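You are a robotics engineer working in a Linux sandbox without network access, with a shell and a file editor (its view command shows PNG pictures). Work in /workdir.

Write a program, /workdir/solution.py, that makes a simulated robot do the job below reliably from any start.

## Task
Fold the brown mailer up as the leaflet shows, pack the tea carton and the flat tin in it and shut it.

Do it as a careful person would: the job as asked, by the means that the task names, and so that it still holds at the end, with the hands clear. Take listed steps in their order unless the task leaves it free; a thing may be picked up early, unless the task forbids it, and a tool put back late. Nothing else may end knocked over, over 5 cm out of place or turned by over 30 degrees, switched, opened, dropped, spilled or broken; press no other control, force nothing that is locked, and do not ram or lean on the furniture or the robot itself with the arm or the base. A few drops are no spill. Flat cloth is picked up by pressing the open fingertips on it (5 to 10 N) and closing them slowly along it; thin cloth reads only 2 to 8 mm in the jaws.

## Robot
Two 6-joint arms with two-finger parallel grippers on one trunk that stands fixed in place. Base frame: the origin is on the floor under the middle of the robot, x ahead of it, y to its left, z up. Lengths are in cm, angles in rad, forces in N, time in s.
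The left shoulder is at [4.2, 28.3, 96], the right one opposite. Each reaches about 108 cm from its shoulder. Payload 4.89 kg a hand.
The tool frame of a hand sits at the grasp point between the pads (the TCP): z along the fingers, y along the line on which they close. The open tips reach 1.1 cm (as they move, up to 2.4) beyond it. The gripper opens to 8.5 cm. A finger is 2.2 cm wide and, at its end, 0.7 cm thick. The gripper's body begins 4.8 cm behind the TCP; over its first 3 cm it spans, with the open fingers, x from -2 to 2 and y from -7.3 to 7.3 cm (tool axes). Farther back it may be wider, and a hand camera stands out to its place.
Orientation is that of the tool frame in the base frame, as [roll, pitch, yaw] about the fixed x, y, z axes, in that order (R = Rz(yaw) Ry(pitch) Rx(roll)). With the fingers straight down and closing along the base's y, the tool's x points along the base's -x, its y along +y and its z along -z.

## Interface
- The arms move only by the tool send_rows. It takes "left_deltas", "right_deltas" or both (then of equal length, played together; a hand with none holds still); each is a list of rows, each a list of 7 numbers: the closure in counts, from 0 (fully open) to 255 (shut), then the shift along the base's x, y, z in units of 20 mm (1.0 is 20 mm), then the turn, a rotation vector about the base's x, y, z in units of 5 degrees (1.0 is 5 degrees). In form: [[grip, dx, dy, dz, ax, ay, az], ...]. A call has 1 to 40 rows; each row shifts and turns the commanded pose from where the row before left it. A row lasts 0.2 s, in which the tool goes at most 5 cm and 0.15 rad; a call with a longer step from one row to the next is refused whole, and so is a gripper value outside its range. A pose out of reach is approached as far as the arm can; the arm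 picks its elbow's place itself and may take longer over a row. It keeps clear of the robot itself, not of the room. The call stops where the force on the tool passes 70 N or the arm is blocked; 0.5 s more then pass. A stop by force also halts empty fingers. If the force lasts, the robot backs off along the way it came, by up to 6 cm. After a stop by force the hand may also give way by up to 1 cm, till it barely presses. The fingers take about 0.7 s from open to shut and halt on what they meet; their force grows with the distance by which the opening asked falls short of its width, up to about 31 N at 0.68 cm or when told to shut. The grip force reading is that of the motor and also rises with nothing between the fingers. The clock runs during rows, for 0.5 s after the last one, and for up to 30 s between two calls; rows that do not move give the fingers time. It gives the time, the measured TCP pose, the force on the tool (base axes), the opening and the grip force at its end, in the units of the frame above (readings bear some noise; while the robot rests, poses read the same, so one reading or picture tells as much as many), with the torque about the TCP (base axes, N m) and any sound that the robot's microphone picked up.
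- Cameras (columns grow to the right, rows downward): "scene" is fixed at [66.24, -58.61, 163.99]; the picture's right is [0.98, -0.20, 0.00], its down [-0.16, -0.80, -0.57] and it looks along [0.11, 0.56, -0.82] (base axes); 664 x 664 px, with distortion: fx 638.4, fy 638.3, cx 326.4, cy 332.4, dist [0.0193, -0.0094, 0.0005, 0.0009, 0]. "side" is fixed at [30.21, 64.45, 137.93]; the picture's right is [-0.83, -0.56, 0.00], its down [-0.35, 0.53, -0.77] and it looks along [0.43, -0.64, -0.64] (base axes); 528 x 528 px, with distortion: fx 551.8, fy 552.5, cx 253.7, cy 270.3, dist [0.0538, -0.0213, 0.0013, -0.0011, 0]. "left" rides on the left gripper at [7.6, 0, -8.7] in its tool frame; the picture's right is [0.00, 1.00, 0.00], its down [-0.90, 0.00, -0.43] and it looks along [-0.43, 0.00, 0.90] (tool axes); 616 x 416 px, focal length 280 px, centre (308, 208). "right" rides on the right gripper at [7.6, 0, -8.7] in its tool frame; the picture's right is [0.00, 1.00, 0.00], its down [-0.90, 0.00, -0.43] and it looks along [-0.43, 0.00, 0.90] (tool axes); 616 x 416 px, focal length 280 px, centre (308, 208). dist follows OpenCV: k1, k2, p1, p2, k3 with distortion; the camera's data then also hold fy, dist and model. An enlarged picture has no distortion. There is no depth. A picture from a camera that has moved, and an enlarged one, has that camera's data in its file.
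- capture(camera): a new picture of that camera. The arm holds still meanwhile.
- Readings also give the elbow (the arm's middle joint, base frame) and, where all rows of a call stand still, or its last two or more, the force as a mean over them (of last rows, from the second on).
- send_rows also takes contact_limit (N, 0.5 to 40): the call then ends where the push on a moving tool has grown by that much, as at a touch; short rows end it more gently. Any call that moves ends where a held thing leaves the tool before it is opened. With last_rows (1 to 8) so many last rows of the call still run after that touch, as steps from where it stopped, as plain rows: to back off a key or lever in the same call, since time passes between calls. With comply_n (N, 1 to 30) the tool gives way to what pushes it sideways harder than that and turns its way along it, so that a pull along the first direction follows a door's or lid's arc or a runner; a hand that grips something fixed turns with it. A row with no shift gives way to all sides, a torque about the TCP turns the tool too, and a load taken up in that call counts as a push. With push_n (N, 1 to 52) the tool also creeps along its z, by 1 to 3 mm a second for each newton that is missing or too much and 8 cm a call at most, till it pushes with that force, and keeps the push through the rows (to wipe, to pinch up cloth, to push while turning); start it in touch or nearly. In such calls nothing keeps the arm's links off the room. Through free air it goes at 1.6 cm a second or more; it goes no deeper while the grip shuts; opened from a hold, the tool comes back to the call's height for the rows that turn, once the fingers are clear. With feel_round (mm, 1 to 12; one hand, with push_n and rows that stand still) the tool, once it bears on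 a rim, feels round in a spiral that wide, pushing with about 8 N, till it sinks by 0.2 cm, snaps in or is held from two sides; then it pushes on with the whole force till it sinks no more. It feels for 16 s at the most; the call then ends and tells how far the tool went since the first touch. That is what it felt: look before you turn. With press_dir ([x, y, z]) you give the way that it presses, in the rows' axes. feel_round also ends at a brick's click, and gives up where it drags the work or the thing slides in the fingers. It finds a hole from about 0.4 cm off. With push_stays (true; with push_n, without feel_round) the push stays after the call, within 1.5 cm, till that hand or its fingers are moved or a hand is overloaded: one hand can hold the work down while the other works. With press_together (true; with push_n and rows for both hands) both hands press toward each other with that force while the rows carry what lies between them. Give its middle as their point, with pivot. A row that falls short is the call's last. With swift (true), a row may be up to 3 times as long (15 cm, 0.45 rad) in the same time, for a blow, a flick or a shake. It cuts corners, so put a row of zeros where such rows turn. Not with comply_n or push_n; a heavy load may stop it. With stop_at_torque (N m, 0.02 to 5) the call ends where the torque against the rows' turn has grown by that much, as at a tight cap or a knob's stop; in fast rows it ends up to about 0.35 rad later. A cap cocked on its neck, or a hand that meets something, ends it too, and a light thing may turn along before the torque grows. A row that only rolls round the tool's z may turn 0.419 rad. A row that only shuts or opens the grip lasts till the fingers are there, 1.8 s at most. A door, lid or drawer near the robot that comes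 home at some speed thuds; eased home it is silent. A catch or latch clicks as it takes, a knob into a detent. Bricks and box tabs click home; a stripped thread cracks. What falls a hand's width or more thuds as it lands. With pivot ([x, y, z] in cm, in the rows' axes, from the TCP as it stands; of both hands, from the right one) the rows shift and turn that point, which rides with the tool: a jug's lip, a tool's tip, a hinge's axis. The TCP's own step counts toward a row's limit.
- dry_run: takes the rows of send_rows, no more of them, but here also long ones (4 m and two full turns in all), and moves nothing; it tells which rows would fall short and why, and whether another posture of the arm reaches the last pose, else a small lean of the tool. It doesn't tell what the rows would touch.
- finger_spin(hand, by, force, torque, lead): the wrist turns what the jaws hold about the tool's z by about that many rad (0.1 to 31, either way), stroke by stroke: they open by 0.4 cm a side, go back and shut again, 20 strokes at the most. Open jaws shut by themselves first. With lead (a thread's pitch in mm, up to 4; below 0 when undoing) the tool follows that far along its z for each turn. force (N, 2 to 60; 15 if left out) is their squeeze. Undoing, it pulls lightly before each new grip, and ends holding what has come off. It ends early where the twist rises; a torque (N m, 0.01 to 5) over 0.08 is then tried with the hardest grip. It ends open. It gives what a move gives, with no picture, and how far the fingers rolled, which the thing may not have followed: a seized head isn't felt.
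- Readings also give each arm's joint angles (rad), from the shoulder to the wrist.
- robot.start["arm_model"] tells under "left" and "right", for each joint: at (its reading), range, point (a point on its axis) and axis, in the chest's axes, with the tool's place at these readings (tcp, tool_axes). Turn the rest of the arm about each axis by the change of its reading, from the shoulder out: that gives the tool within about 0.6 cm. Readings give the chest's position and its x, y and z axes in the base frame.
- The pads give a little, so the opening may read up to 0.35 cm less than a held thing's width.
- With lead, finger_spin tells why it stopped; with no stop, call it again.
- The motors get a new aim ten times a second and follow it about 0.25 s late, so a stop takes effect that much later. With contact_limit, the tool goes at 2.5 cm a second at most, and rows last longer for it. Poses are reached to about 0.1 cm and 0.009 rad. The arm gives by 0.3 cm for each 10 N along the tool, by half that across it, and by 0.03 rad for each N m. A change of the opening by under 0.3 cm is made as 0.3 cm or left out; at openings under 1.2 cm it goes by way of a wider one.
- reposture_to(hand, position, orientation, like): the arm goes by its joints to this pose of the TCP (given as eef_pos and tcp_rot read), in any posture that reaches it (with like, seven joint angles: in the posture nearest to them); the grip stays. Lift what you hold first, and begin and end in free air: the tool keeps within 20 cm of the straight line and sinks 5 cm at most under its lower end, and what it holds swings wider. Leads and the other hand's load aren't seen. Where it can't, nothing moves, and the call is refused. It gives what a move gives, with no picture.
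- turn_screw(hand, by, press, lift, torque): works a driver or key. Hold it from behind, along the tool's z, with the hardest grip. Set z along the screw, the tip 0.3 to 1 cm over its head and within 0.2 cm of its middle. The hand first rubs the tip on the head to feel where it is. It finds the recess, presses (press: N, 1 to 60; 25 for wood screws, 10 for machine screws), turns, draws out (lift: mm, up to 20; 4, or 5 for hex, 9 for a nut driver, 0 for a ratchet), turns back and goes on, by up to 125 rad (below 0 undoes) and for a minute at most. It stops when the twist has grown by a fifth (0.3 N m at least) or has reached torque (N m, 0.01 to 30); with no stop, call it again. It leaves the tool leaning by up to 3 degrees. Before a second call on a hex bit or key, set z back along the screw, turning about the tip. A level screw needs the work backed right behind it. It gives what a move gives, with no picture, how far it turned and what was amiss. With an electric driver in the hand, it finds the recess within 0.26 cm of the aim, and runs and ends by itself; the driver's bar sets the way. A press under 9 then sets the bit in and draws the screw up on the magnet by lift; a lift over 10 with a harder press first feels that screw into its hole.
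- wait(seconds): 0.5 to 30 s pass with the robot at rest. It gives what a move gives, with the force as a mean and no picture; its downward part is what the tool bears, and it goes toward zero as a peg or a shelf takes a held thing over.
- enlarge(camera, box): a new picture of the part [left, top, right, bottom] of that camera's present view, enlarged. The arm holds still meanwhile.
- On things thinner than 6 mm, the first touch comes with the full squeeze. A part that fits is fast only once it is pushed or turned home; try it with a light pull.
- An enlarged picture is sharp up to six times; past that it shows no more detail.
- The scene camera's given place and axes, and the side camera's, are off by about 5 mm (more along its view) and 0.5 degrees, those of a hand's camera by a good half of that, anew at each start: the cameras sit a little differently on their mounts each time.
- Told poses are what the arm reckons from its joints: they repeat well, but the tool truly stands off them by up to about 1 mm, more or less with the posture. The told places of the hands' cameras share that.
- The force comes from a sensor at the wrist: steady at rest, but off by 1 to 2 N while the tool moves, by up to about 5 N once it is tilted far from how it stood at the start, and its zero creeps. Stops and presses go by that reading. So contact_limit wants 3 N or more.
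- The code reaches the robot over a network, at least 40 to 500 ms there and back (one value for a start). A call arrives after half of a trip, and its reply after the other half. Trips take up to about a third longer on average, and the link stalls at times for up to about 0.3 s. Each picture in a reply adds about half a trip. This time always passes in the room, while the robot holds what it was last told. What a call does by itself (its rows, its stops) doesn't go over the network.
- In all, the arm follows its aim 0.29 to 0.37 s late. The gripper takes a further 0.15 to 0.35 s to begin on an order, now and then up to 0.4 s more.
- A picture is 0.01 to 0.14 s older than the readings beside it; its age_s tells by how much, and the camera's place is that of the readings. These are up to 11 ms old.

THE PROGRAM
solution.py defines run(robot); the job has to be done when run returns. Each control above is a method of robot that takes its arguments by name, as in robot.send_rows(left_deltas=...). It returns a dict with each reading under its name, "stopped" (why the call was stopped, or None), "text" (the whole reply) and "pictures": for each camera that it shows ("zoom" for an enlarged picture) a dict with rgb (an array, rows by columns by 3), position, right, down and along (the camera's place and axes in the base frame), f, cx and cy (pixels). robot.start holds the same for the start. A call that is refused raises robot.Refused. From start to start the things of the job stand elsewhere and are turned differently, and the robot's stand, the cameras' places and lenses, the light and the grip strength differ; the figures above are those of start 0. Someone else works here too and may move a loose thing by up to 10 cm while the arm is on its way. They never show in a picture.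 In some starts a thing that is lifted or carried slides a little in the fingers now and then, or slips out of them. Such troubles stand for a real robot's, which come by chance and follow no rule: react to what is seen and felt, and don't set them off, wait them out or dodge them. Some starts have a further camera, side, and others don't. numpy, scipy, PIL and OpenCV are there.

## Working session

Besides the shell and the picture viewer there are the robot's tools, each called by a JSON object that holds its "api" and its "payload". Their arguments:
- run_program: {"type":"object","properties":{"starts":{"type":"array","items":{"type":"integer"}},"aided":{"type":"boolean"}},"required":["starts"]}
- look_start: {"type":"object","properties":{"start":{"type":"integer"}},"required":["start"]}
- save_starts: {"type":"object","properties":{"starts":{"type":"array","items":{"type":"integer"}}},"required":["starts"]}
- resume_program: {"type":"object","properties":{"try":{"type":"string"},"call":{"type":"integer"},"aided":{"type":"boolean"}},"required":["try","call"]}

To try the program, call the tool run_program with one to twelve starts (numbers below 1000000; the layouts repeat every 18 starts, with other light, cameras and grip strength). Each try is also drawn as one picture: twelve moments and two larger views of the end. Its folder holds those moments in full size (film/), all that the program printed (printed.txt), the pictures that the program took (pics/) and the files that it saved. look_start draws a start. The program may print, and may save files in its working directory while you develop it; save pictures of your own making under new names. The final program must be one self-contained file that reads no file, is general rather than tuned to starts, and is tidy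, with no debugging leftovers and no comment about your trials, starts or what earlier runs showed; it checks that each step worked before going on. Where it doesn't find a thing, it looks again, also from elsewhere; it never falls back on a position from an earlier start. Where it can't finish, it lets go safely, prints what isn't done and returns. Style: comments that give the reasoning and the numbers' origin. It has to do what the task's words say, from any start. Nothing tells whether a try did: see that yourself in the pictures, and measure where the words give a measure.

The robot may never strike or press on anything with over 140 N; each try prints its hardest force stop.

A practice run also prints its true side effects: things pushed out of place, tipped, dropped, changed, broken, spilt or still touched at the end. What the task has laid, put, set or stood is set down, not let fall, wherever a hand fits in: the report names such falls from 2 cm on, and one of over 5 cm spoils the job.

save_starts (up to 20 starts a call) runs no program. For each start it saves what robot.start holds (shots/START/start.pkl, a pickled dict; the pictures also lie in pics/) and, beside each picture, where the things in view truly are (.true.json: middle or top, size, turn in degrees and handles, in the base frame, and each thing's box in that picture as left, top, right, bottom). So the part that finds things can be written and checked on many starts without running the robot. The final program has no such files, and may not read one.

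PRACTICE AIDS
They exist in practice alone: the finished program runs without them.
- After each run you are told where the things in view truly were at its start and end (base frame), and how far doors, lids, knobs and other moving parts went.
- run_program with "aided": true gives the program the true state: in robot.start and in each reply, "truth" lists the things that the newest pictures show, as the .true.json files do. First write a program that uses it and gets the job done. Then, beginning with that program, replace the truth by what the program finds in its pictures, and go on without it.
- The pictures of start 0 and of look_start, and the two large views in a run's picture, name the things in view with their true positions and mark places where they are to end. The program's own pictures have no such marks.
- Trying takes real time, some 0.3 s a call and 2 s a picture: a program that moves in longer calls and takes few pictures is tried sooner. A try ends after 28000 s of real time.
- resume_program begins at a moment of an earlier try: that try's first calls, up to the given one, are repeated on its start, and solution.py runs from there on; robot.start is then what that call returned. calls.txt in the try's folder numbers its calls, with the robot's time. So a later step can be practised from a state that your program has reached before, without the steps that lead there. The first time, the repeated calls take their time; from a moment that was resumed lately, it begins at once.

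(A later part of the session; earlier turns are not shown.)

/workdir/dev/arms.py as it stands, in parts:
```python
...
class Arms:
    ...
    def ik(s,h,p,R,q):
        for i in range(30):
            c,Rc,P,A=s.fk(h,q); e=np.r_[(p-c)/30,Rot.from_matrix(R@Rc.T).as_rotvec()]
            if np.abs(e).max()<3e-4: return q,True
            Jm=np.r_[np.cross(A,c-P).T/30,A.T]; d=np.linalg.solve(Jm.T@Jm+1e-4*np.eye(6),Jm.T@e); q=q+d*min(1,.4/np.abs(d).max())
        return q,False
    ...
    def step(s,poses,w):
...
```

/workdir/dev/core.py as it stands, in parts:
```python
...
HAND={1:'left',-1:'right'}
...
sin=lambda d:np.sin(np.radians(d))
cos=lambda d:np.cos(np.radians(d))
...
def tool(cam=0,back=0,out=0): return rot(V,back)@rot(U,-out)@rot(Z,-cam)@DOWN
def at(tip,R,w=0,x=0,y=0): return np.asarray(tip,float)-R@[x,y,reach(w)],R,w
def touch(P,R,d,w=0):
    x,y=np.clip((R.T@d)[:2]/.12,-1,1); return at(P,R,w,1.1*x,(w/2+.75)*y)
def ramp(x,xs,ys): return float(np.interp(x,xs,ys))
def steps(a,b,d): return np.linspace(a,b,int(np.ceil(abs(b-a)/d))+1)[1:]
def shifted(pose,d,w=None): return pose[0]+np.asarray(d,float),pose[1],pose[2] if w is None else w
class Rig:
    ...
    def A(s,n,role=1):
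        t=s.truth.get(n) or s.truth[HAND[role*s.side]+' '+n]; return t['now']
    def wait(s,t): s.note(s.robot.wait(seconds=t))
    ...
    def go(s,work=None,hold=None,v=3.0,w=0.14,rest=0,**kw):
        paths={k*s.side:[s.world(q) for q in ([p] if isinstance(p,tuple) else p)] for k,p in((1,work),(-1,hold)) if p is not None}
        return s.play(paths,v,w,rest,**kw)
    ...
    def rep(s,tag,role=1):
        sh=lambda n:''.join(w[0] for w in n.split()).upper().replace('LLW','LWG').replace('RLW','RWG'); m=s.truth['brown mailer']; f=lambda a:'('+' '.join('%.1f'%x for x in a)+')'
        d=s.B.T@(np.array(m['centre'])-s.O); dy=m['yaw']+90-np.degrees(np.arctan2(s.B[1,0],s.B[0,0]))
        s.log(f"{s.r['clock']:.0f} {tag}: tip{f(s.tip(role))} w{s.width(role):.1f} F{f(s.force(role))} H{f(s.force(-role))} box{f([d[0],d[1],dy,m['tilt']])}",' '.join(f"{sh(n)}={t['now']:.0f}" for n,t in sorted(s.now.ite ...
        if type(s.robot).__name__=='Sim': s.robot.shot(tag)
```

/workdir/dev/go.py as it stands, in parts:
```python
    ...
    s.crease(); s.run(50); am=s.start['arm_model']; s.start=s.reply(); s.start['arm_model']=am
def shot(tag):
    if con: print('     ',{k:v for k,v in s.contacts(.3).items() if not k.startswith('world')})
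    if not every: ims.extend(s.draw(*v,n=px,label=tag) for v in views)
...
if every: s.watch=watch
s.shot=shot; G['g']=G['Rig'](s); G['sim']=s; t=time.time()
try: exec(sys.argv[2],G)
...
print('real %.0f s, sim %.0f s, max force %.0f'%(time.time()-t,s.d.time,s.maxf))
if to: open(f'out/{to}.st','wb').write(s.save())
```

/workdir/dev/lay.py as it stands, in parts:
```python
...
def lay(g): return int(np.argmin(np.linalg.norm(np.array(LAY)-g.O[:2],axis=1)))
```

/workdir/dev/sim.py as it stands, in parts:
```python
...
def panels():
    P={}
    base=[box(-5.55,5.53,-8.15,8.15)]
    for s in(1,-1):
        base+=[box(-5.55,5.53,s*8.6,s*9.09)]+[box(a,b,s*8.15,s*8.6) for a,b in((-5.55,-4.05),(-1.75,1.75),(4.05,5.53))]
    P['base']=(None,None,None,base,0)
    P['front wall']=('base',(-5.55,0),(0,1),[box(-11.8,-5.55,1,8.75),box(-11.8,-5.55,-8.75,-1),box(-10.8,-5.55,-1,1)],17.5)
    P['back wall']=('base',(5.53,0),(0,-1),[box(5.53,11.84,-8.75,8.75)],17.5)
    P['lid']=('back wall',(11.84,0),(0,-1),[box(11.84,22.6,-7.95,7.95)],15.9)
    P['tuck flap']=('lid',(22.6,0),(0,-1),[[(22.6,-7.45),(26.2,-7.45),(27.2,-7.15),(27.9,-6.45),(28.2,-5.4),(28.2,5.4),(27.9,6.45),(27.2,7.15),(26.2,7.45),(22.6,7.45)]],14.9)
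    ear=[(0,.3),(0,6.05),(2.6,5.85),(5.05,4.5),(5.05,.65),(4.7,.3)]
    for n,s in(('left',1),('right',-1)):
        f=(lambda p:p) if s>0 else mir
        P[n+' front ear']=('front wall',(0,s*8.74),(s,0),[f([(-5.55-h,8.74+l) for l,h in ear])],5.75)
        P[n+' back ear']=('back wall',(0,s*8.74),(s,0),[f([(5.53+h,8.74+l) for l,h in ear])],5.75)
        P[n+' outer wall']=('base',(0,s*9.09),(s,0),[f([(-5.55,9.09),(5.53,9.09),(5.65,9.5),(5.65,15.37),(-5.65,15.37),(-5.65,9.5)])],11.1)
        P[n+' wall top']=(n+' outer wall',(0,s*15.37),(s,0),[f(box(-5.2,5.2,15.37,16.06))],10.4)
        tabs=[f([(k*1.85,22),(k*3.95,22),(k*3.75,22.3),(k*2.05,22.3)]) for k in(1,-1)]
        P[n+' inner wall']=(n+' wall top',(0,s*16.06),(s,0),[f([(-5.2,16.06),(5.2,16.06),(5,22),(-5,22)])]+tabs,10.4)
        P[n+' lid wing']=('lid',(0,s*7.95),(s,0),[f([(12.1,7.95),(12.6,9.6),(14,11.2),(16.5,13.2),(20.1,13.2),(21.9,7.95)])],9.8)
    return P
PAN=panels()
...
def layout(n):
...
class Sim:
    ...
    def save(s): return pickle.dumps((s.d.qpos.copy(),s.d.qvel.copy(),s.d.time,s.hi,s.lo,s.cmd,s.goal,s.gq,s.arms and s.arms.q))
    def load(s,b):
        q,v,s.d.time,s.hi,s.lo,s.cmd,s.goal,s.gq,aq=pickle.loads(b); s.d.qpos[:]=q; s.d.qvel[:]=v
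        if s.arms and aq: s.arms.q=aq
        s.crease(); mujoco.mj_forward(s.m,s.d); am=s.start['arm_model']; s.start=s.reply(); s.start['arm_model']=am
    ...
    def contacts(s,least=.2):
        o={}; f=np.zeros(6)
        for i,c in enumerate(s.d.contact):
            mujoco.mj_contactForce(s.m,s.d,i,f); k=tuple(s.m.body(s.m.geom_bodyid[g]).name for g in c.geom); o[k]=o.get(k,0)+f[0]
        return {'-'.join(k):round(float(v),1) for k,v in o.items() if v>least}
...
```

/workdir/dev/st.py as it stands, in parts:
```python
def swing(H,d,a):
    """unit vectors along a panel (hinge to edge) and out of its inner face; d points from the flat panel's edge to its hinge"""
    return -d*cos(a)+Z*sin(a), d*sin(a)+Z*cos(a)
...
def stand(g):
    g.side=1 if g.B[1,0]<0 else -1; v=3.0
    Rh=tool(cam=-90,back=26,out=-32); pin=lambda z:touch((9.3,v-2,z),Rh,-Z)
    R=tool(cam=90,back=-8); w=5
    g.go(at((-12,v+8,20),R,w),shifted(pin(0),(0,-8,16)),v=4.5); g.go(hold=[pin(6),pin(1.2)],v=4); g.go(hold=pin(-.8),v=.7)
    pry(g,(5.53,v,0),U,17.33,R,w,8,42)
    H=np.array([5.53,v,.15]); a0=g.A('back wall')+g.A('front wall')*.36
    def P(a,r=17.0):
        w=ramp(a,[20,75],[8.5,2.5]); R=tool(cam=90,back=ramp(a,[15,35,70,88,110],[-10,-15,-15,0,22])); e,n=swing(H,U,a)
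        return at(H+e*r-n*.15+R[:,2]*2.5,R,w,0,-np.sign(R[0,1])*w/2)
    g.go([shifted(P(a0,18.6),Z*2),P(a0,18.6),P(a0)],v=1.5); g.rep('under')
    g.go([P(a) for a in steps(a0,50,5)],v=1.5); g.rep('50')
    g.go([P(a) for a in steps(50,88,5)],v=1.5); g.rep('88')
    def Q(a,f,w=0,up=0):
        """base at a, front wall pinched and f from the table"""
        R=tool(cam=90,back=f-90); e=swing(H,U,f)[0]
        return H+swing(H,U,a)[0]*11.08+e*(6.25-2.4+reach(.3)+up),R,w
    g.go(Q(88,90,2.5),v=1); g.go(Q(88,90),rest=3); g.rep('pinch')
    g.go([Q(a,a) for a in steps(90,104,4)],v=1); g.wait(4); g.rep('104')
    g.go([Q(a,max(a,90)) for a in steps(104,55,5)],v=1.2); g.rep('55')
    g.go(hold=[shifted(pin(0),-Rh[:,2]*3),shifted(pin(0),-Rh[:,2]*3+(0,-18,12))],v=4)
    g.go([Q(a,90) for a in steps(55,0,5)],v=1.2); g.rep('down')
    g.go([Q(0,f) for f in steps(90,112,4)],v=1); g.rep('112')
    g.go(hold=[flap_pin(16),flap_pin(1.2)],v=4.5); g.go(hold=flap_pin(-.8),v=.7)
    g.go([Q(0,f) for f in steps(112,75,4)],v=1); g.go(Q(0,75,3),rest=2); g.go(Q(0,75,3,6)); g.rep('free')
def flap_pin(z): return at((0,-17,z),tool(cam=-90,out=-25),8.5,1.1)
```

View /workdir/dev/out/a.png

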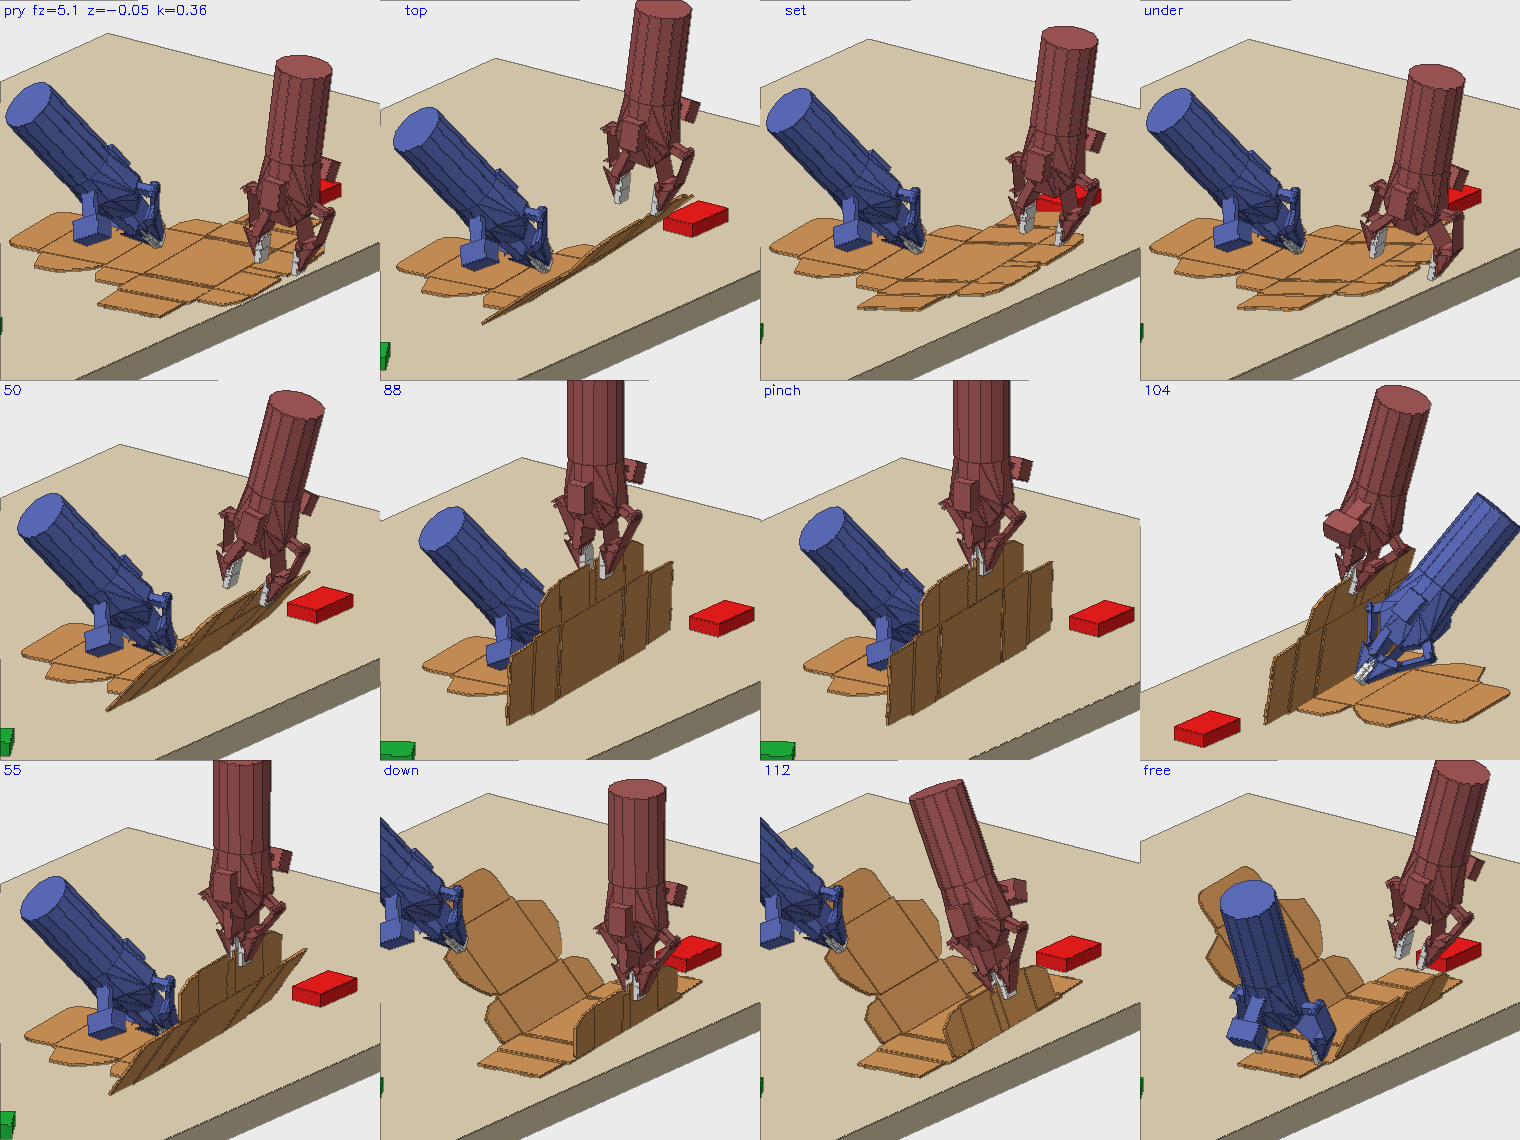

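```bash
cd /workdir/dev; python - <<'E'
s=open('st.py').read()
s=s.replace("steps(90,104,4)],v=1); g.wait(4); g.rep('104')","steps(90,98,4)],v=1); g.wait(4); g.rep('98')").replace("steps(104,55,5)","steps(98,50,5)").replace("steps(55,0,5)","steps(50,0,5)").replace("pin=lambda z:touch((9.3,v-2,z)","pin=lambda z:touch((9.6,v-2,z)")
s+='''
def pin_flap(g):
    g.go(hold=[flap_pin(16),flap_pin(1.2)],v=4.5); g.go(hold=flap_pin(-.8),v=.7)
def swap(g):
    """the worker pins its flap, then the holder lets go and becomes the worker"""
    g.side*=-1; pin_flap(g); g.side*=-1; g.go(hold=[flap_pin(2),flap_pin(16)],v=4); g.side*=-1
def front(g,top=143):
    H=np.array([-5.55,2.8,.15]); R=tool(); a0=g.A('front wall')-22
    def P(a):
        e,n=swing(H,U,a); return at(H+e*ramp(a,[60,90,top],[4.6,5.5,4.7])-n*.15,R,0,-1.1)
    g.go([shifted(P(a0),Z*8),P(a0)],v=4); g.rep('front')
    g.go([P(a) for a in steps(a0,120,7)],v=1); g.rep('120')
    g.go([P(a) for a in steps(120,top,4)],v=.6); g.rep('top'); g.wait(8); g.rep('held')
    g.go([P(a) for a in steps(top,65,8)]+[shifted(P(65),Z*10)],v=2); g.rep('set')
def back(g,top=143):
    H=np.array([5.53,0,.15]); a0=g.A('back wall')
    def P(a,r=22.4):
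        R=tool(cam=90,back=ramp(a,[50,90,125],[-12,0,0])); e,n=swing(H,-U,a)
        return at(H+e*r-n*.15+R[:,2]*2.5,R,0,0,np.sign(-R[0,1])*1.3)
    g.go([shifted(P(a0,24.5),(0,0,6)),P(a0,24.5),P(a0)],v=4); g.rep('hook')
    g.go([P(a) for a in steps(a0,100,5)],v=2); g.rep('100')
    def Q(a,r):
        R=tool(cam=90,back=8); e,n=swing(H,-U,a); return at(H+e*r-n*.15,R,0,0,np.sign(-R[0,1])*.85)
    g.go([Q(a,20) for a in steps(105,136,5)],v=2); g.rep('136')
    g.go([Q(ramp(r,[6,12,20],[127,131,136]),r) for r in steps(20,5.7,2)],v=2); g.rep('down')
    g.go([Q(a,ramp(a,[127,top],[5.7,5])) for a in steps(127,top,4)],v=.6); g.rep('top'); g.wait(8); g.rep('held')
    g.go([Q(127,5.7)]+[Q(ramp(r,[6,12,20],[127,125,120]),r) for r in steps(6,20,3)]+[Q(a,20) for a in steps(120,70,8)]+[shifted(Q(70,20),Z*8)],v=3); g.rep('set')
def ear(g,s,top=150):
    """s=1: back ear, -1: front ear"""
    name='back' if s>0 else 'front'; b=g.A(name+' wall'); e,n=swing(0,-s*U,b); H=np.array([s*5.54,8.74,.15])+e*1.7
    def P(a):
        d=V*cos(a)+n*sin(a); m=n*cos(a)-V*sin(a)
        R=tool(back=ramp(a,[20,100],[5,-18]),out=ramp(a,[0,100],[42,30])) if s>0 else tool(back=ramp(a,[0,60],[-10,0]),out=ramp(a,[0,100],[15,20]))
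        return touch(H+d*3.6-m*.15,R,m)
    a0=g.A(name+' ear')-25; R=P(a0)[1]
    g.go([shifted(P(a0),(0,7,14)),shifted(P(a0),(0,4,4)),P(a0)],v=4); g.rep(name+' ear')
    g.go([P(a) for a in steps(a0,90,10)],v=1.2); g.rep('90')
    g.go([P(a) for a in steps(90,top,10)],v=1.0); g.rep('top'); g.wait(3)
    g.go([P(a) for a in steps(top,65,10)]+[shifted(P(65),(0,5,6)),shifted(P(65),(0,7,14))],v=3); g.rep('set')
'''
open('st.py','w').write(s)
E
python go.py st.py 'stand(g)' n=11 to=a11 | tail -3; python go.py st.py 'g.side=-1; front(g); swap(g); back(g)' n=11 from=a11 to=b11 view='-60,20,26,(3,0,10)' con=1 cols=4 px=380
```

```text
39 112: tip(-4.1 3.0 3.8) w0.3 F(0.0 0.1 1.8) H(0.0 -0.0 -0.0) box(0.0 0.1 0.0 0.0) BW=48 FW=111
47 free: tip(-8.1 3.0 9.7) w2.9 F(0.0 -0.0 -0.0) H(-0.2 2.2 34.7) box(0.1 0.1 0.0 0.0) BW=49 FW=63
real 16 s, sim 47 s, max force 35
50 front: tip(-10.2 2.8 3.1) w0.0 F(0.0 -0.0 -0.0) H(-0.2 2.3 34.7) box(0.0 0.0 0.0 0.0) BW=49 FW=63
      {'leftap-left_inner_wall': 17.4, 'leftbp-left_inner_wall': 17.3}
53 120: tip(-4.3 2.8 4.7) w0.0 F(-2.4 0.2 2.8) H(0.5 2.0 34.7) box(0.2 0.0 0.5 0.0) BW=48 FW=117
      {'front_wall-rightap': 3.4, 'leftap-left_inner_wall': 17.4, 'leftbp-left_inner_wall': 17.4}
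55 top: tip(-3.2 2.8 3.8) w0.0 F(-9.0 0.6 24.7) H(2.2 1.6 34.7) box(0.3 0.1 0.8 0.0) BW=49 FW=132 LFE=-2 RFE=-2
      {'base-left_front_ear': 111.3, 'base-right_front_ear': 111.5, 'front_wall-rightap': 22.9, 'left_front_ear-left_outer_wall': 17.1, 'right_front_ear-right_outer_wall': 19.3, 'leftap-left_inner_wall': 17.2, 'leftbp-left_inner_wall': 17.8}
56 held: tip(-3.2 2.8 3.8) w0.0 F(-8.2 0.9 22.9) H(2.5 1.3 34.7) box(0.4 0.1 1.0 0.0) BW=47 FW=132 LFE=-2 RFE=-2
      {'base-left_front_ear': 117.1, 'base-right_front_ear': 117.6, 'front_wall-rightap': 21.0, 'front_wall-rightbp': 0.3, 'left_front_ear-left_outer_wall': 15.5, 'right_front_ear-right_outer_wall': 19.6, 'leftap-left_inner_wall': 17.1, 'leftbp-left_inner_wall': 17.7}
59 set: tip(-8.8 2.8 14.4) w0.0 F(0.0 -0.0 -0.0) H(0.8 1.9 34.7) box(0.4 0.1 1.2 0.0) BW=49 FW=79
      {'leftap-left_inner_wall': 16.8, 'leftbp-left_inner_wall': 16.9}
68 hook: tip(22.5 0.2 14.7) w0.0 F(5.6 3.0 6.0) H(-1.9 0.9 34.3) box(0.2 0.0 1.8 0.0) BW=64 FW=78 L=-12 TF=-31
      {'tuck_flap-leftbf': 8.3, 'rightap-right_inner_wall': 21.5, 'rightbp-right_inner_wall': 21.7}
71 100: tip(3.1 0.1 19.7) w0.0 F(0.6 -0.0 0.7) H(-1.2 1.8 34.4) box(0.2 0.0 1.9 0.0) BW=102 FW=78 L=6 TF=-16
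      {'tuck_flap-leftbf': 0.8, 'rightap-right_inner_wall': 17.5, 'rightbp-right_inner_wall': 17.8}
73 136: tip(-7.9 0.1 14.0) w0.0 F(1.4 -0.6 0.6) H(-0.9 1.7 34.5) box(0.1 -0.0 2.1 0.1) BW=129 FW=77 L=13 TF=-15
      {'base-left_back_ear': 14.9, 'base-right_back_ear': 14.9, 'leftbp-tuck_flap': 1.5, 'left_back_ear-left_outer_wall': 6.0, 'right_back_ear-right_outer_wall': 6.0, 'rightap-right_inner_wall': 17.3, 'rightbp-right_inner_wall': 16.5}
75 down: tip(3.1 0.1 4.7) w0.0 F(1.4 0.1 2.4) H(-0.7 1.7 34.4) box(0.1 -0.0 2.2 0.0) BW=126 FW=77 L=-2 TF=-18
      {'back_wall-leftbp': 2.9, 'rightap-right_inner_wall': 10.0, 'rightbp-right_inner_wall': 2.8}
77 top: tip(2.7 0.2 3.9) w0.0 F(10.1 1.5 27.7) H(-0.8 0.7 34.4) box(-0.1 -0.0 2.8 0.0) BW=132 FW=77 LBE=-2 L=-2 RBE=-2 TF=-18
      {'base-left_back_ear': 156.0, 'base-right_back_ear': 156.0, 'back_wall-leftbp': 25.9, 'left_back_ear-left_outer_wall': 20.6, 'right_back_ear-right_outer_wall': 21.0, 'rightap-right_inner_wall': 17.5, 'rightbp-right_inner_wall': 17.6}
78 held: tip(2.7 0.1 3.9) w0.0 F(10.0 0.9 27.3) H(-0.6 0.5 34.4) box(-0.1 -0.1 2.9 0.0) BW=132 FW=77 LBE=-2 L=-2 RBE=-2 TF=-18
      {'base-left_back_ear': 155.3, 'base-right_back_ear': 155.4, 'back_wall-leftbp': 25.6, 'left_back_ear-left_outer_wall': 20.4, 'right_back_ear-right_outer_wall': 21.4, 'rightap-right_inner_wall': 17.4, 'rightbp-right_inner_wall': 16.3}
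82 set: tip(13.4 0.1 26.7) w0.0 F(0.0 0.0 -0.0) H(-0.8 1.8 34.4) box(-0.2 -0.1 3.2 0.0) BW=75 FW=76 L=-3 TF=-18
      {'rightap-right_inner_wall': 16.8, 'rightbp-right_inner_wall': 16.9}
real 16 s, sim 82 s, max force 35
```

```bash
cd /workdir/dev; sed -i 's/ear=\[(0,.3),(0,6.05),(2.6,5.85),(5.05,4.5),(5.05,.65),(4.7,.3)\]/ear=[(0,.39),(0,6.05),(2.6,5.85),(5.05,4.5),(5.05,.65),(4.7,.33)]/' sim.py; python - <<'E'
s=open('st.py').read()
a=s.index('def back('); b=s.index('def ear(')
s=s[:a]+'''def back(g,top=143):
    H=np.array([5.53,0,.15]); a0=g.A('back wall')-8
    def P(a):
        R=tool(back=ramp(a,[50,80],[-5,0])); e,n=swing(H,-U,a)
        return at(H+e*22.7-n*.15+R[:,2]*ramp(a,[a0,a0+12,80],[.5,2.2,2.5]),R,0,1.1)
    g.go([shifted(P(a0),(0,0,9)),P(a0)],v=4); g.rep('hook')
    g.go([P(a) for a in steps(a0,62,3)],v=1.2); g.rep('62')
    g.go([P(a) for a in steps(62,90,5)],v=2)
    def Q(a,r):
        R=tool(back=ramp(r,[10,20],[20,0])); e,n=swing(H,-U,a); return at(H+e*r-n*.15,R,0,1.1)
    g.go([Q(a,20) for a in steps(95,138,5)],v=2); g.rep('138')
    g.go([Q(ramp(r,[6,12,20],[127,131,138]),r) for r in steps(20,5.7,2)],v=2); g.rep('down')
    g.go([Q(a,ramp(a,[127,top],[5.7,5])) for a in steps(127,top,4)],v=.6); g.rep('top'); g.wait(8); g.rep('held')
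    g.go([Q(127,5.7)]+[Q(ramp(r,[6,12,20],[127,125,120]),r) for r in steps(6,20,3)]+[Q(a,20) for a in steps(120,70,8)]+[shifted(Q(70,20),Z*8)],v=3); g.rep('set')
'''+s[b:]
open('st.py','w').write(s)
E
python go.py st.py 'stand(g)' n=11 to=a11 | tail -3; python go.py st.py 'g.side=-1; front(g); swap(g); back(g); ear(g,1); ear(g,-1)' n=11 from=a11 to=b11 view='-60,20,22,(1,0,10)' con=1 cols=5 px=330 | grep -v "inner_wall': [0-9.]*}$" 
```

```text
39 112: tip(-4.1 3.0 3.8) w0.3 F(0.0 0.1 1.8) H(0.0 -0.0 -0.0) box(0.0 0.1 0.0 0.0) BW=48 FW=111
47 free: tip(-8.1 3.0 9.7) w2.9 F(0.0 -0.0 -0.0) H(-0.2 2.2 34.7) box(0.1 0.1 0.0 0.0) BW=49 FW=63
real 16 s, sim 47 s, max force 35
50 front: tip(-10.2 2.8 3.1) w0.0 F(0.0 -0.0 -0.0) H(-0.2 2.3 34.8) box(0.0 0.0 0.0 0.0) BW=49 FW=63
53 120: tip(-4.3 2.8 4.7) w0.0 F(-2.4 0.2 2.8) H(0.5 2.0 34.6) box(0.2 0.0 0.5 0.0) BW=48 FW=117
55 top: tip(-3.0 2.8 3.3) w0.0 F(-1.5 0.2 5.9) H(0.5 1.7 34.7) box(0.2 0.1 0.5 0.0) BW=48 FW=140 LWT=-2
56 held: tip(-3.0 2.8 3.3) w0.0 F(-1.3 0.5 5.9) H(0.4 1.4 34.7) box(0.2 0.1 0.5 0.0) BW=48 FW=140 LFE=-2
59 set: tip(-8.8 2.8 14.4) w0.0 F(0.0 -0.0 -0.0) H(0.2 2.1 34.7) box(0.2 0.1 0.7 0.0) BW=49 FW=85
  !! ARMS t=67.9 ('left reach', array([0.43, 1.21, 0.06, 1.35, 1.62, 0.55]))
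  !! ARMS t=67.9 ('left limit 2', array([0.43, 1.21, 0.06, 1.35, 1.62, 0.55]))
69 hook: tip(24.0 0.1 14.4) w0.0 F(0.0 0.0 -0.0) H(0.0 2.4 34.7) box(0.2 0.0 0.9 0.0) BW=49 FW=84
71 62: tip(17.6 0.2 17.8) w0.0 F(0.3 0.1 0.1) H(-0.1 2.4 34.7) box(0.2 0.0 1.0 0.0) BW=61 FW=84 L=2
76 138: tip(-8.1 0.2 13.6) w0.0 F(0.2 0.0 0.8) H(-0.3 2.2 34.7) box(0.1 -0.0 1.2 0.0) BW=132 FW=84 L=9 TF=2
78 down: tip(3.3 0.2 4.4) w0.0 F(1.3 0.2 2.2) H(-0.4 2.0 34.7) box(0.0 -0.0 1.3 0.0) BW=127 FW=84
80 top: tip(2.8 0.2 3.1) w0.0 F(2.6 0.2 9.9) H(-0.5 1.7 34.7) box(0.0 -0.0 1.3 0.0) BW=141 FW=84 LBE=-2 RBE=-2
81 held: tip(2.7 0.2 3.1) w0.0 F(2.3 0.7 9.8) H(-0.6 1.5 34.7) box(0.0 -0.0 1.3 0.0) BW=141 FW=84 LBE=-2 RBE=-3
85 set: tip(13.6 0.2 26.8) w0.0 F(0.0 0.0 -0.0) H(-0.4 2.2 34.7) box(-0.0 -0.0 1.6 0.0) BW=82 FW=84
88 back ear: tip(8.6 11.5 1.9) w0.0 F(0.0 0.0 -0.0) H(-0.2 2.2 34.6) box(-0.1 -0.1 1.7 0.0) BW=81 FW=83
91 90: tip(2.4 9.8 1.9) w0.0 F(1.4 4.6 0.9) H(-1.5 -3.0 34.3) box(-0.3 -0.3 2.4 1.9) BW=92 FW=83 LBE=79 LWG=72 L=4 ROW=2
93 top: tip(2.9 6.5 1.4) w0.0 F(-1.1 1.5 0.3) H(-1.0 -1.1 34.4) box(-0.2 -0.3 2.0 0.0) BW=74 FW=83 LBE=149 LWG=59
98 set: tip(3.8 18.2 16.0) w0.0 F(0.0 0.0 -0.0) H(-0.2 1.6 34.6) box(-0.1 -0.2 1.8 0.0) BW=81 FW=84 LBE=89 LWG=55
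100 front ear: tip(-8.5 11.4 1.6) w0.0 F(0.0 0.0 -0.0) H(-0.1 1.7 34.6) box(-0.1 -0.2 1.9 0.0) BW=82 FW=84 LBE=89 LWG=55
103 90: tip(-2.1 9.8 1.9) w0.0 F(-0.6 1.3 -0.0) H(0.3 0.9 34.5) box(0.1 -0.3 1.2 0.7) BW=82 FW=92 LBE=89 LFE=87 LWG=55
105 top: tip(-2.6 6.6 1.7) w0.0 F(1.2 2.0 0.8) H(-0.1 0.4 34.5) box(0.0 -0.3 1.4 0.0) BW=83 FW=79 LBE=89 LFE=139 LWG=77
110 set: tip(-3.6 18.3 15.9) w0.0 F(0.0 0.0 -0.0) H(-0.2 1.5 34.6) box(0.0 -0.3 1.5 0.0) BW=81 FW=80 LBE=89 LFE=82 LWG=58
real 28 s, sim 110 s, max force 35
```

View /workdir/dev/out/a.png

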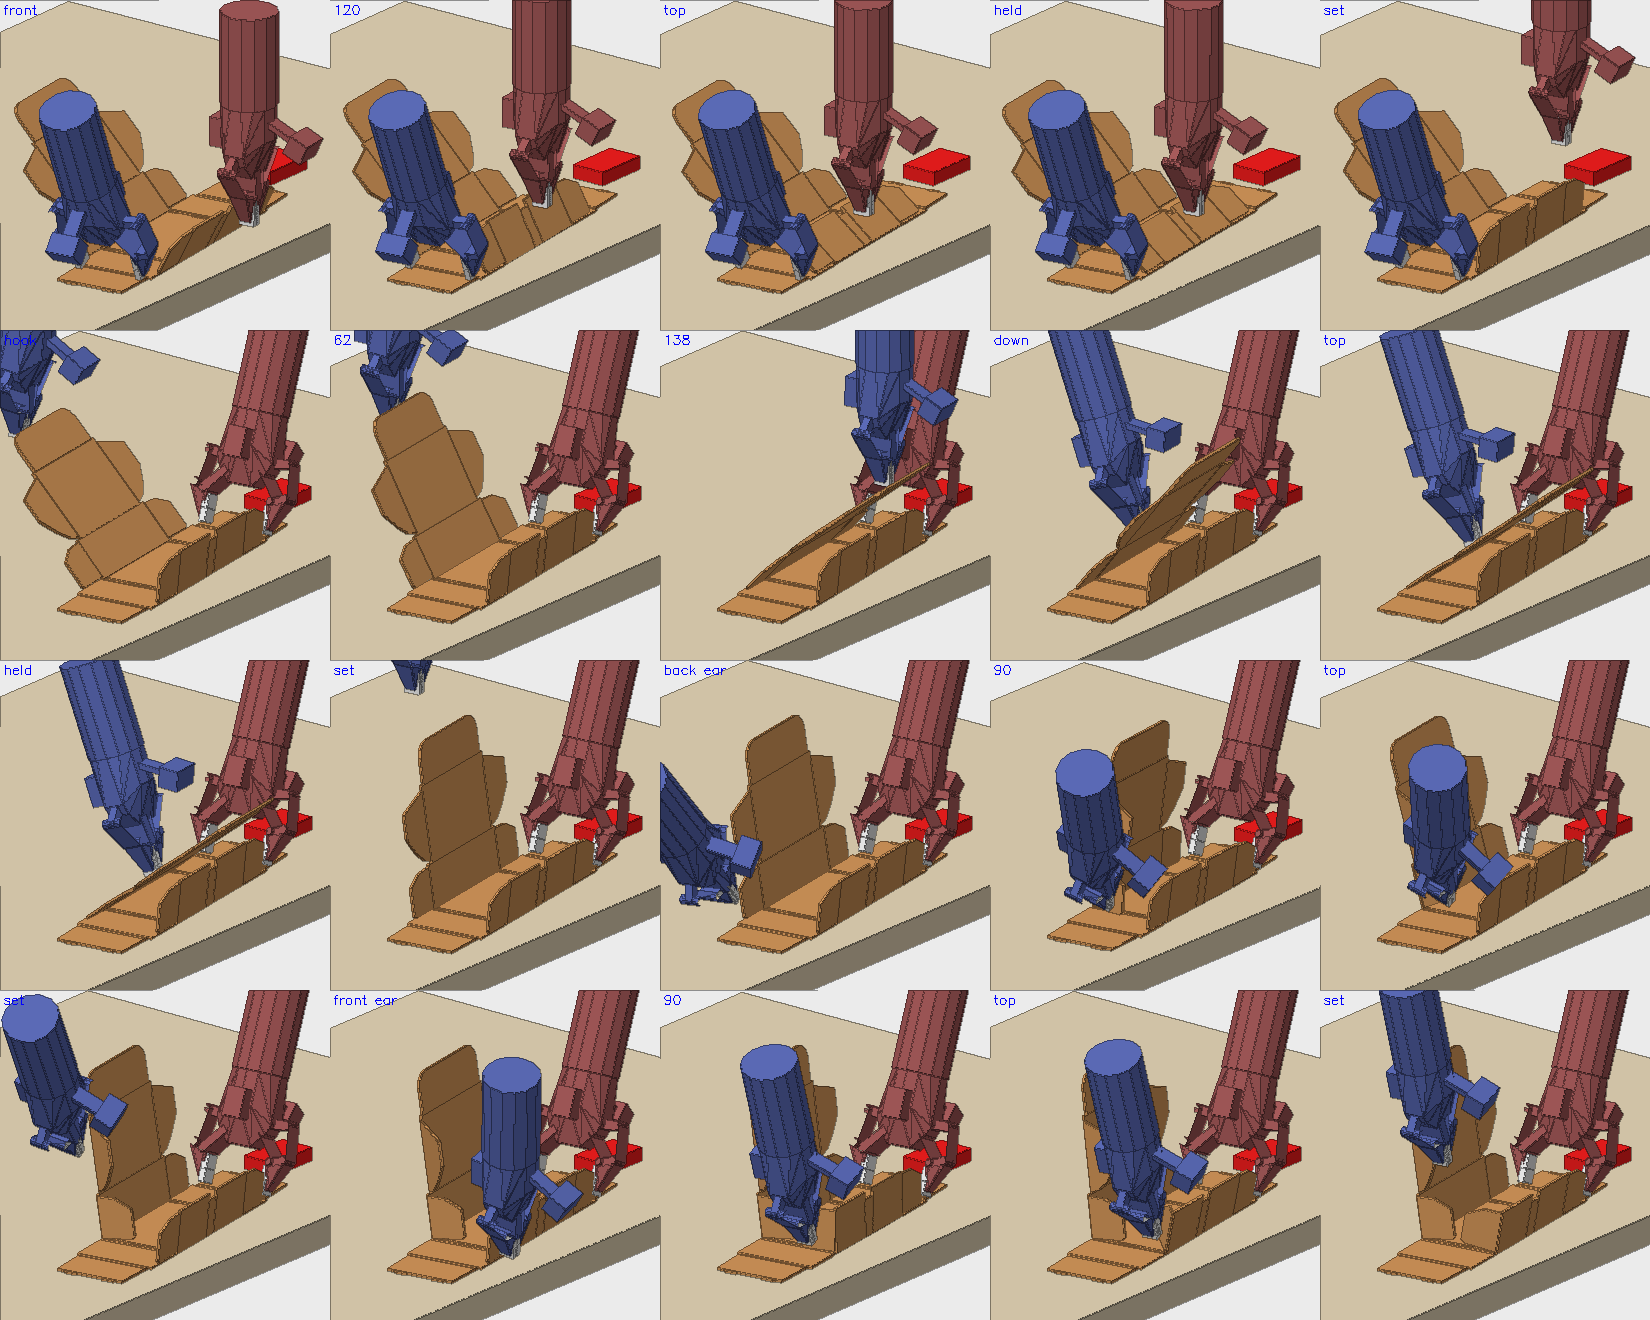

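```bash
cd /workdir/dev; cat > kin.py <<'E'
"""replays recorded box-frame paths (out/NAME.path) through the arms of all layouts"""
import sys,pickle,numpy as np
from sim import layout,H
from arms import Arms,Rot
def frame(n):
    L=layout(n); return L,np.array([*L['xy'],74.]),Rot.from_euler('z',L['yaw'],degrees=True).as_matrix()
def choose(L): return 1 if L['yaw']<0 else -1
if __name__=='__main__':
    rec=[x for f in sys.argv[1].split(',') for x in pickle.load(open(f'out/{f}.path','rb'))]
    for n in (eval(sys.argv[2]) if len(sys.argv)>2 else range(18)):
        L,O,B=frame(n); s0=choose(L); M=np.diag([1,s0,1]); A=Arms(L['start']); seen={}; least=(9,''); j6=0
        cur={h:(np.array(L['start'][h+'_eef_pos']),Rot.from_euler('xyz',L['start'][h+'_tcp_rot']).as_matrix()) for h in H}; W={h:8.5 for h in H}
        for tag,P in rec:
            new=dict(cur)
            for k,(p,R,w) in P.items(): h='left' if k*s0>0 else 'right'; new[h]=(O+B@M@p,B@M@R@M); W[h]=w
            d={h:(new[h][0]-cur[h][0],Rot.from_matrix(new[h][1]@cur[h][1].T).as_rotvec()) for h in H}
            m=int(max(1,*(np.linalg.norm(a)/4+np.linalg.norm(b)/.3 for a,b in d.values())))
            for t in np.arange(1,m+1)/m:
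                ps={h:(cur[h][0]+t*d[h][0],Rot.from_rotvec(t*d[h][1]).as_matrix()@cur[h][1]) for h in H}; q0=dict(A.q)
                for w in A.step(ps,W):
                    k=w[0].replace('left','L').replace('right','R'); 
                    if 'limit 2' not in k: seen.setdefault(tag,{}); seen[tag][k]=min(seen[tag].get(k,9),w[1]) if 'near' in k else ''
                    if 'reach' in k: h=w[0].split()[0]; A.q[h]=q0[h]
                for h in H:
                    if A.q[h][2]<least[0]: least=(round(A.q[h][2],2),tag)
                    j6=max(j6,abs(A.q[h][5]))
                    T=lambda *x:ps[h][0]+ps[h][1]@np.array(x)
                    lim=min(T(0,0,-26)[0]-18.5,T(0,0,0)[0]-(18 if T(0,0,0)[2]<86 else 10))
                    if lim<0: seen.setdefault(tag,{})['pedestal']=round(min(seen.get(tag,{}).get('pedestal',0),lim))
            cur=new
        print(n,L['xy'],L['yaw'],'elbow',*least,'j6 %.1f'%j6,'; '.join(t+': '+', '.join(f'{k} {v}' for k,v in x.items()) for t,x in seen.items())[:400])
E
python - <<'E'
s=open('go.py').read()
s=s.replace("s.shot=shot;","""REC=[]; pend=[]; _play=G['Rig'].play
def play(g,paths,*x,**k):
    s0=1 if s.lay['yaw']<0 else -1; M=np.diag([1,s0,1])
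    for i in range(max(map(len,paths.values()))): pend.append({h*s0:(M@g.B.T@(p[min(i,len(p)-1)][0]-g.O),M@g.B.T@p[min(i,len(p)-1)][1]@M,p[min(i,len(p)-1)][2]) for h,p in paths.items()})
    return _play(g,paths,*x,**k)
G['Rig'].play=play; _shot=shot
def shot(tag): REC.extend((tag.strip()[:12],p) for p in pend); pend.clear(); _shot(tag)
s.shot=shot;""")
s=s.replace("if to: open(f'out/{to}.st','wb').write(s.save())","if to: open(f'out/{to}.st','wb').write(s.save()); pickle.dump(REC+[('end',p) for p in pend],open(f'out/{to}.path','wb'))")
s=s.replace("{k:v for k,v in s.contacts(.3).items() if not k.startswith('world')})","{k:v for k,v in s.contacts(.3).items() if not k.startswith('world') and (con=='2' or not(k.endswith('p-left_inner_wall') or k.endswith('p-right_inner_wall')))} or '',end='\\n')")
s=s.replace("if con: print('     ',","if con: pr(").replace(" or '',end='\\n')",")").replace("def shot(tag):\n","pr=lambda c:c and print('     ',str(c).replace(\"'\",''))\ndef shot(tag):\n",1)
open('go.py','w').write(s)
E
cat > t4.py <<'E'
from kin import *
exec(open('core.py').read())
for n in (0,14,11,15,8,6,1,4):
    L,O,B=frame(n); s0=-choose(L); M=np.diag([1,s0,1]); A=Arms(L['start']); h=HAND[s0]; o=[]
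    for name,P,out in(('flap',(22.5,4,14.5),0),('flap+up',(22.5,4,18),0),('flap',(22.5,4,14.5),30),('wing',(18,9.5,10),0),('wing',(18,9.5,10),35)):
        for b in range(10,-60,-5):
            p,R,w=at(P,tool(back=b,out=out)); q=A.M[h]['at'].copy()
            q,ok=A.ik(h,O+B@M@p,B@M@R@M,q)
            if ok and q[2]>.4: break
        o.append(f'{name}/{out}:{b}')
    print(n,L['xy'],L['yaw'],*o)
E
python t4.py; python go.py st.py 'stand(g)' n=11 to=a11 | tail -1; python kin.py a11
```

```text
0 [70.8, -8.4] -28.0 flap/0:5 flap+up/0:5 flap/30:10 wing/0:10 wing/35:10
14 [60.4, -0.8] -35.0 flap/0:10 flap+up/0:10 flap/30:10 wing/0:10 wing/35:10
11 [58.9, -9.8] 7.0 flap/0:0 flap+up/0:0 flap/30:10 wing/0:10 wing/35:10
15 [60.3, -3.0] -9.0 flap/0:10 flap+up/0:10 flap/30:10 wing/0:10 wing/35:10
8 [59.3, -0.6] 21.0 flap/0:10 flap+up/0:10 flap/30:10 wing/0:10 wing/35:10
6 [55.0, -3.1] 16.0 flap/0:10 flap+up/0:10 flap/30:10 wing/0:10 wing/35:10
1 [55.7, 5.3] -14.0 flap/0:10 flap+up/0:10 flap/30:10 wing/0:10 wing/35:10
4 [54.2, 1.5] -18.0 flap/0:10 flap+up/0:10 flap/30:10 wing/0:10 wing/35:10
real 16 s, sim 47 s, max force 35
0 [70.8, -8.4] -28.0 elbow 0.11 98 j6 1.7 98: L reach 
1 [55.7, 5.3] -14.0 elbow 1.35 98 j6 1.6 
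2 [38.3, -9.6] -40.0 elbow 1.37 98 j6 1.7 free: R self upper w3 
3 [37.3, -9.6] -3.0 elbow 1.58 98 j6 1.8 
4 [54.2, 1.5] -18.0 elbow 1.31 98 j6 1.6 
5 [37.6, -1.0] 28.0 elbow 1.57 pry fz=5.1 z j6 1.7 
6 [55.0, -3.1] 16.0 elbow 1.32 98 j6 1.6 
7 [37.8, 2.3] -33.0 elbow 1.49 pry fz=5.1 z j6 1.8 
8 [59.3, -0.6] 21.0 elbow 1.1 98 j6 1.7 
9 [34.8, -1.6] 32.0 elbow 1.58 pry fz=5.1 z j6 1.8 
10 [44.9, -6.5] 27.0 elbow 1.54 pry fz=5.1 z j6 1.9 
11 [58.9, -9.8] 7.0 elbow 1.13 pry fz=5.1 z j6 1.5 
12 [34.8, 2.5] 15.0 elbow 1.65 pry fz=5.1 z j6 1.6 
13 [37.8, -13.1] -23.0 elbow 1.35 98 j6 1.7 
14 [60.4, -0.8] -35.0 elbow 0.96 98 j6 2.0 
15 [60.3, -3.0] -9.0 elbow 1.03 98 j6 1.5 
16 [35.0, -14.7] -27.0 elbow 1.35 98 j6 1.8 free: R self upper link , R self upper w3 , R reach 
17 [39.4, -8.7] -4.0 elbow 1.51 pry fz=5.1 z j6 1.8 
```

```bash
cd /workdir/dev; cat > t5.py <<'E'
from kin import *
from sim import PAN
import cv2
ims=[]
for n in range(18):
    L,O,B=frame(n); im=np.full((330,300,3),255,np.uint8); px=lambda P:np.int32(np.c_[150-np.array(P)[:,1]*3,330-np.array(P)[:,0]*3])
    for v in PAN.values():
        for p in v[3]: cv2.fillPoly(im,[px(np.array(p)@B[:2,:2].T+O[:2])],(90,140,190))
    r=lambda a:Rot.from_euler('z',a,degrees=True).as_matrix()[:2,:2]
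    sq=np.array([[1,1],[1,-1],[-1,-1],[-1,1]])/2
    for k,(xy,yaw,size,m) in L['items'].items(): cv2.fillPoly(im,[px(sq*size[:2]@r(yaw).T+xy)],(0,150,0) if k=='tea' else (0,0,200))
    c,y=L['leaflet']; cv2.polylines(im,[px(sq*[42,19.3]@r(y).T+c[:2])],1,(0,0,0))
    cv2.line(im,*px([[L['edge'],-50],[L['edge'],50]]),(150,150,150))
    for s in(1,-1): cv2.circle(im,px([[4.2,28.3*s]])[0],84,(255,0,0)); cv2.circle(im,px([[4.2,28.3*s]])[0],255,(255,0,0))
    cv2.putText(im,str(n),(3,16),0,.6,0,1); im[:,-1]=0; im[-1]=0; ims.append(im)
cv2.imwrite('out/lay.png',np.vstack([np.hstack(ims[i:i+6]) for i in(0,6,12)]))
E
python t5.py
```

```text
(no output)
```

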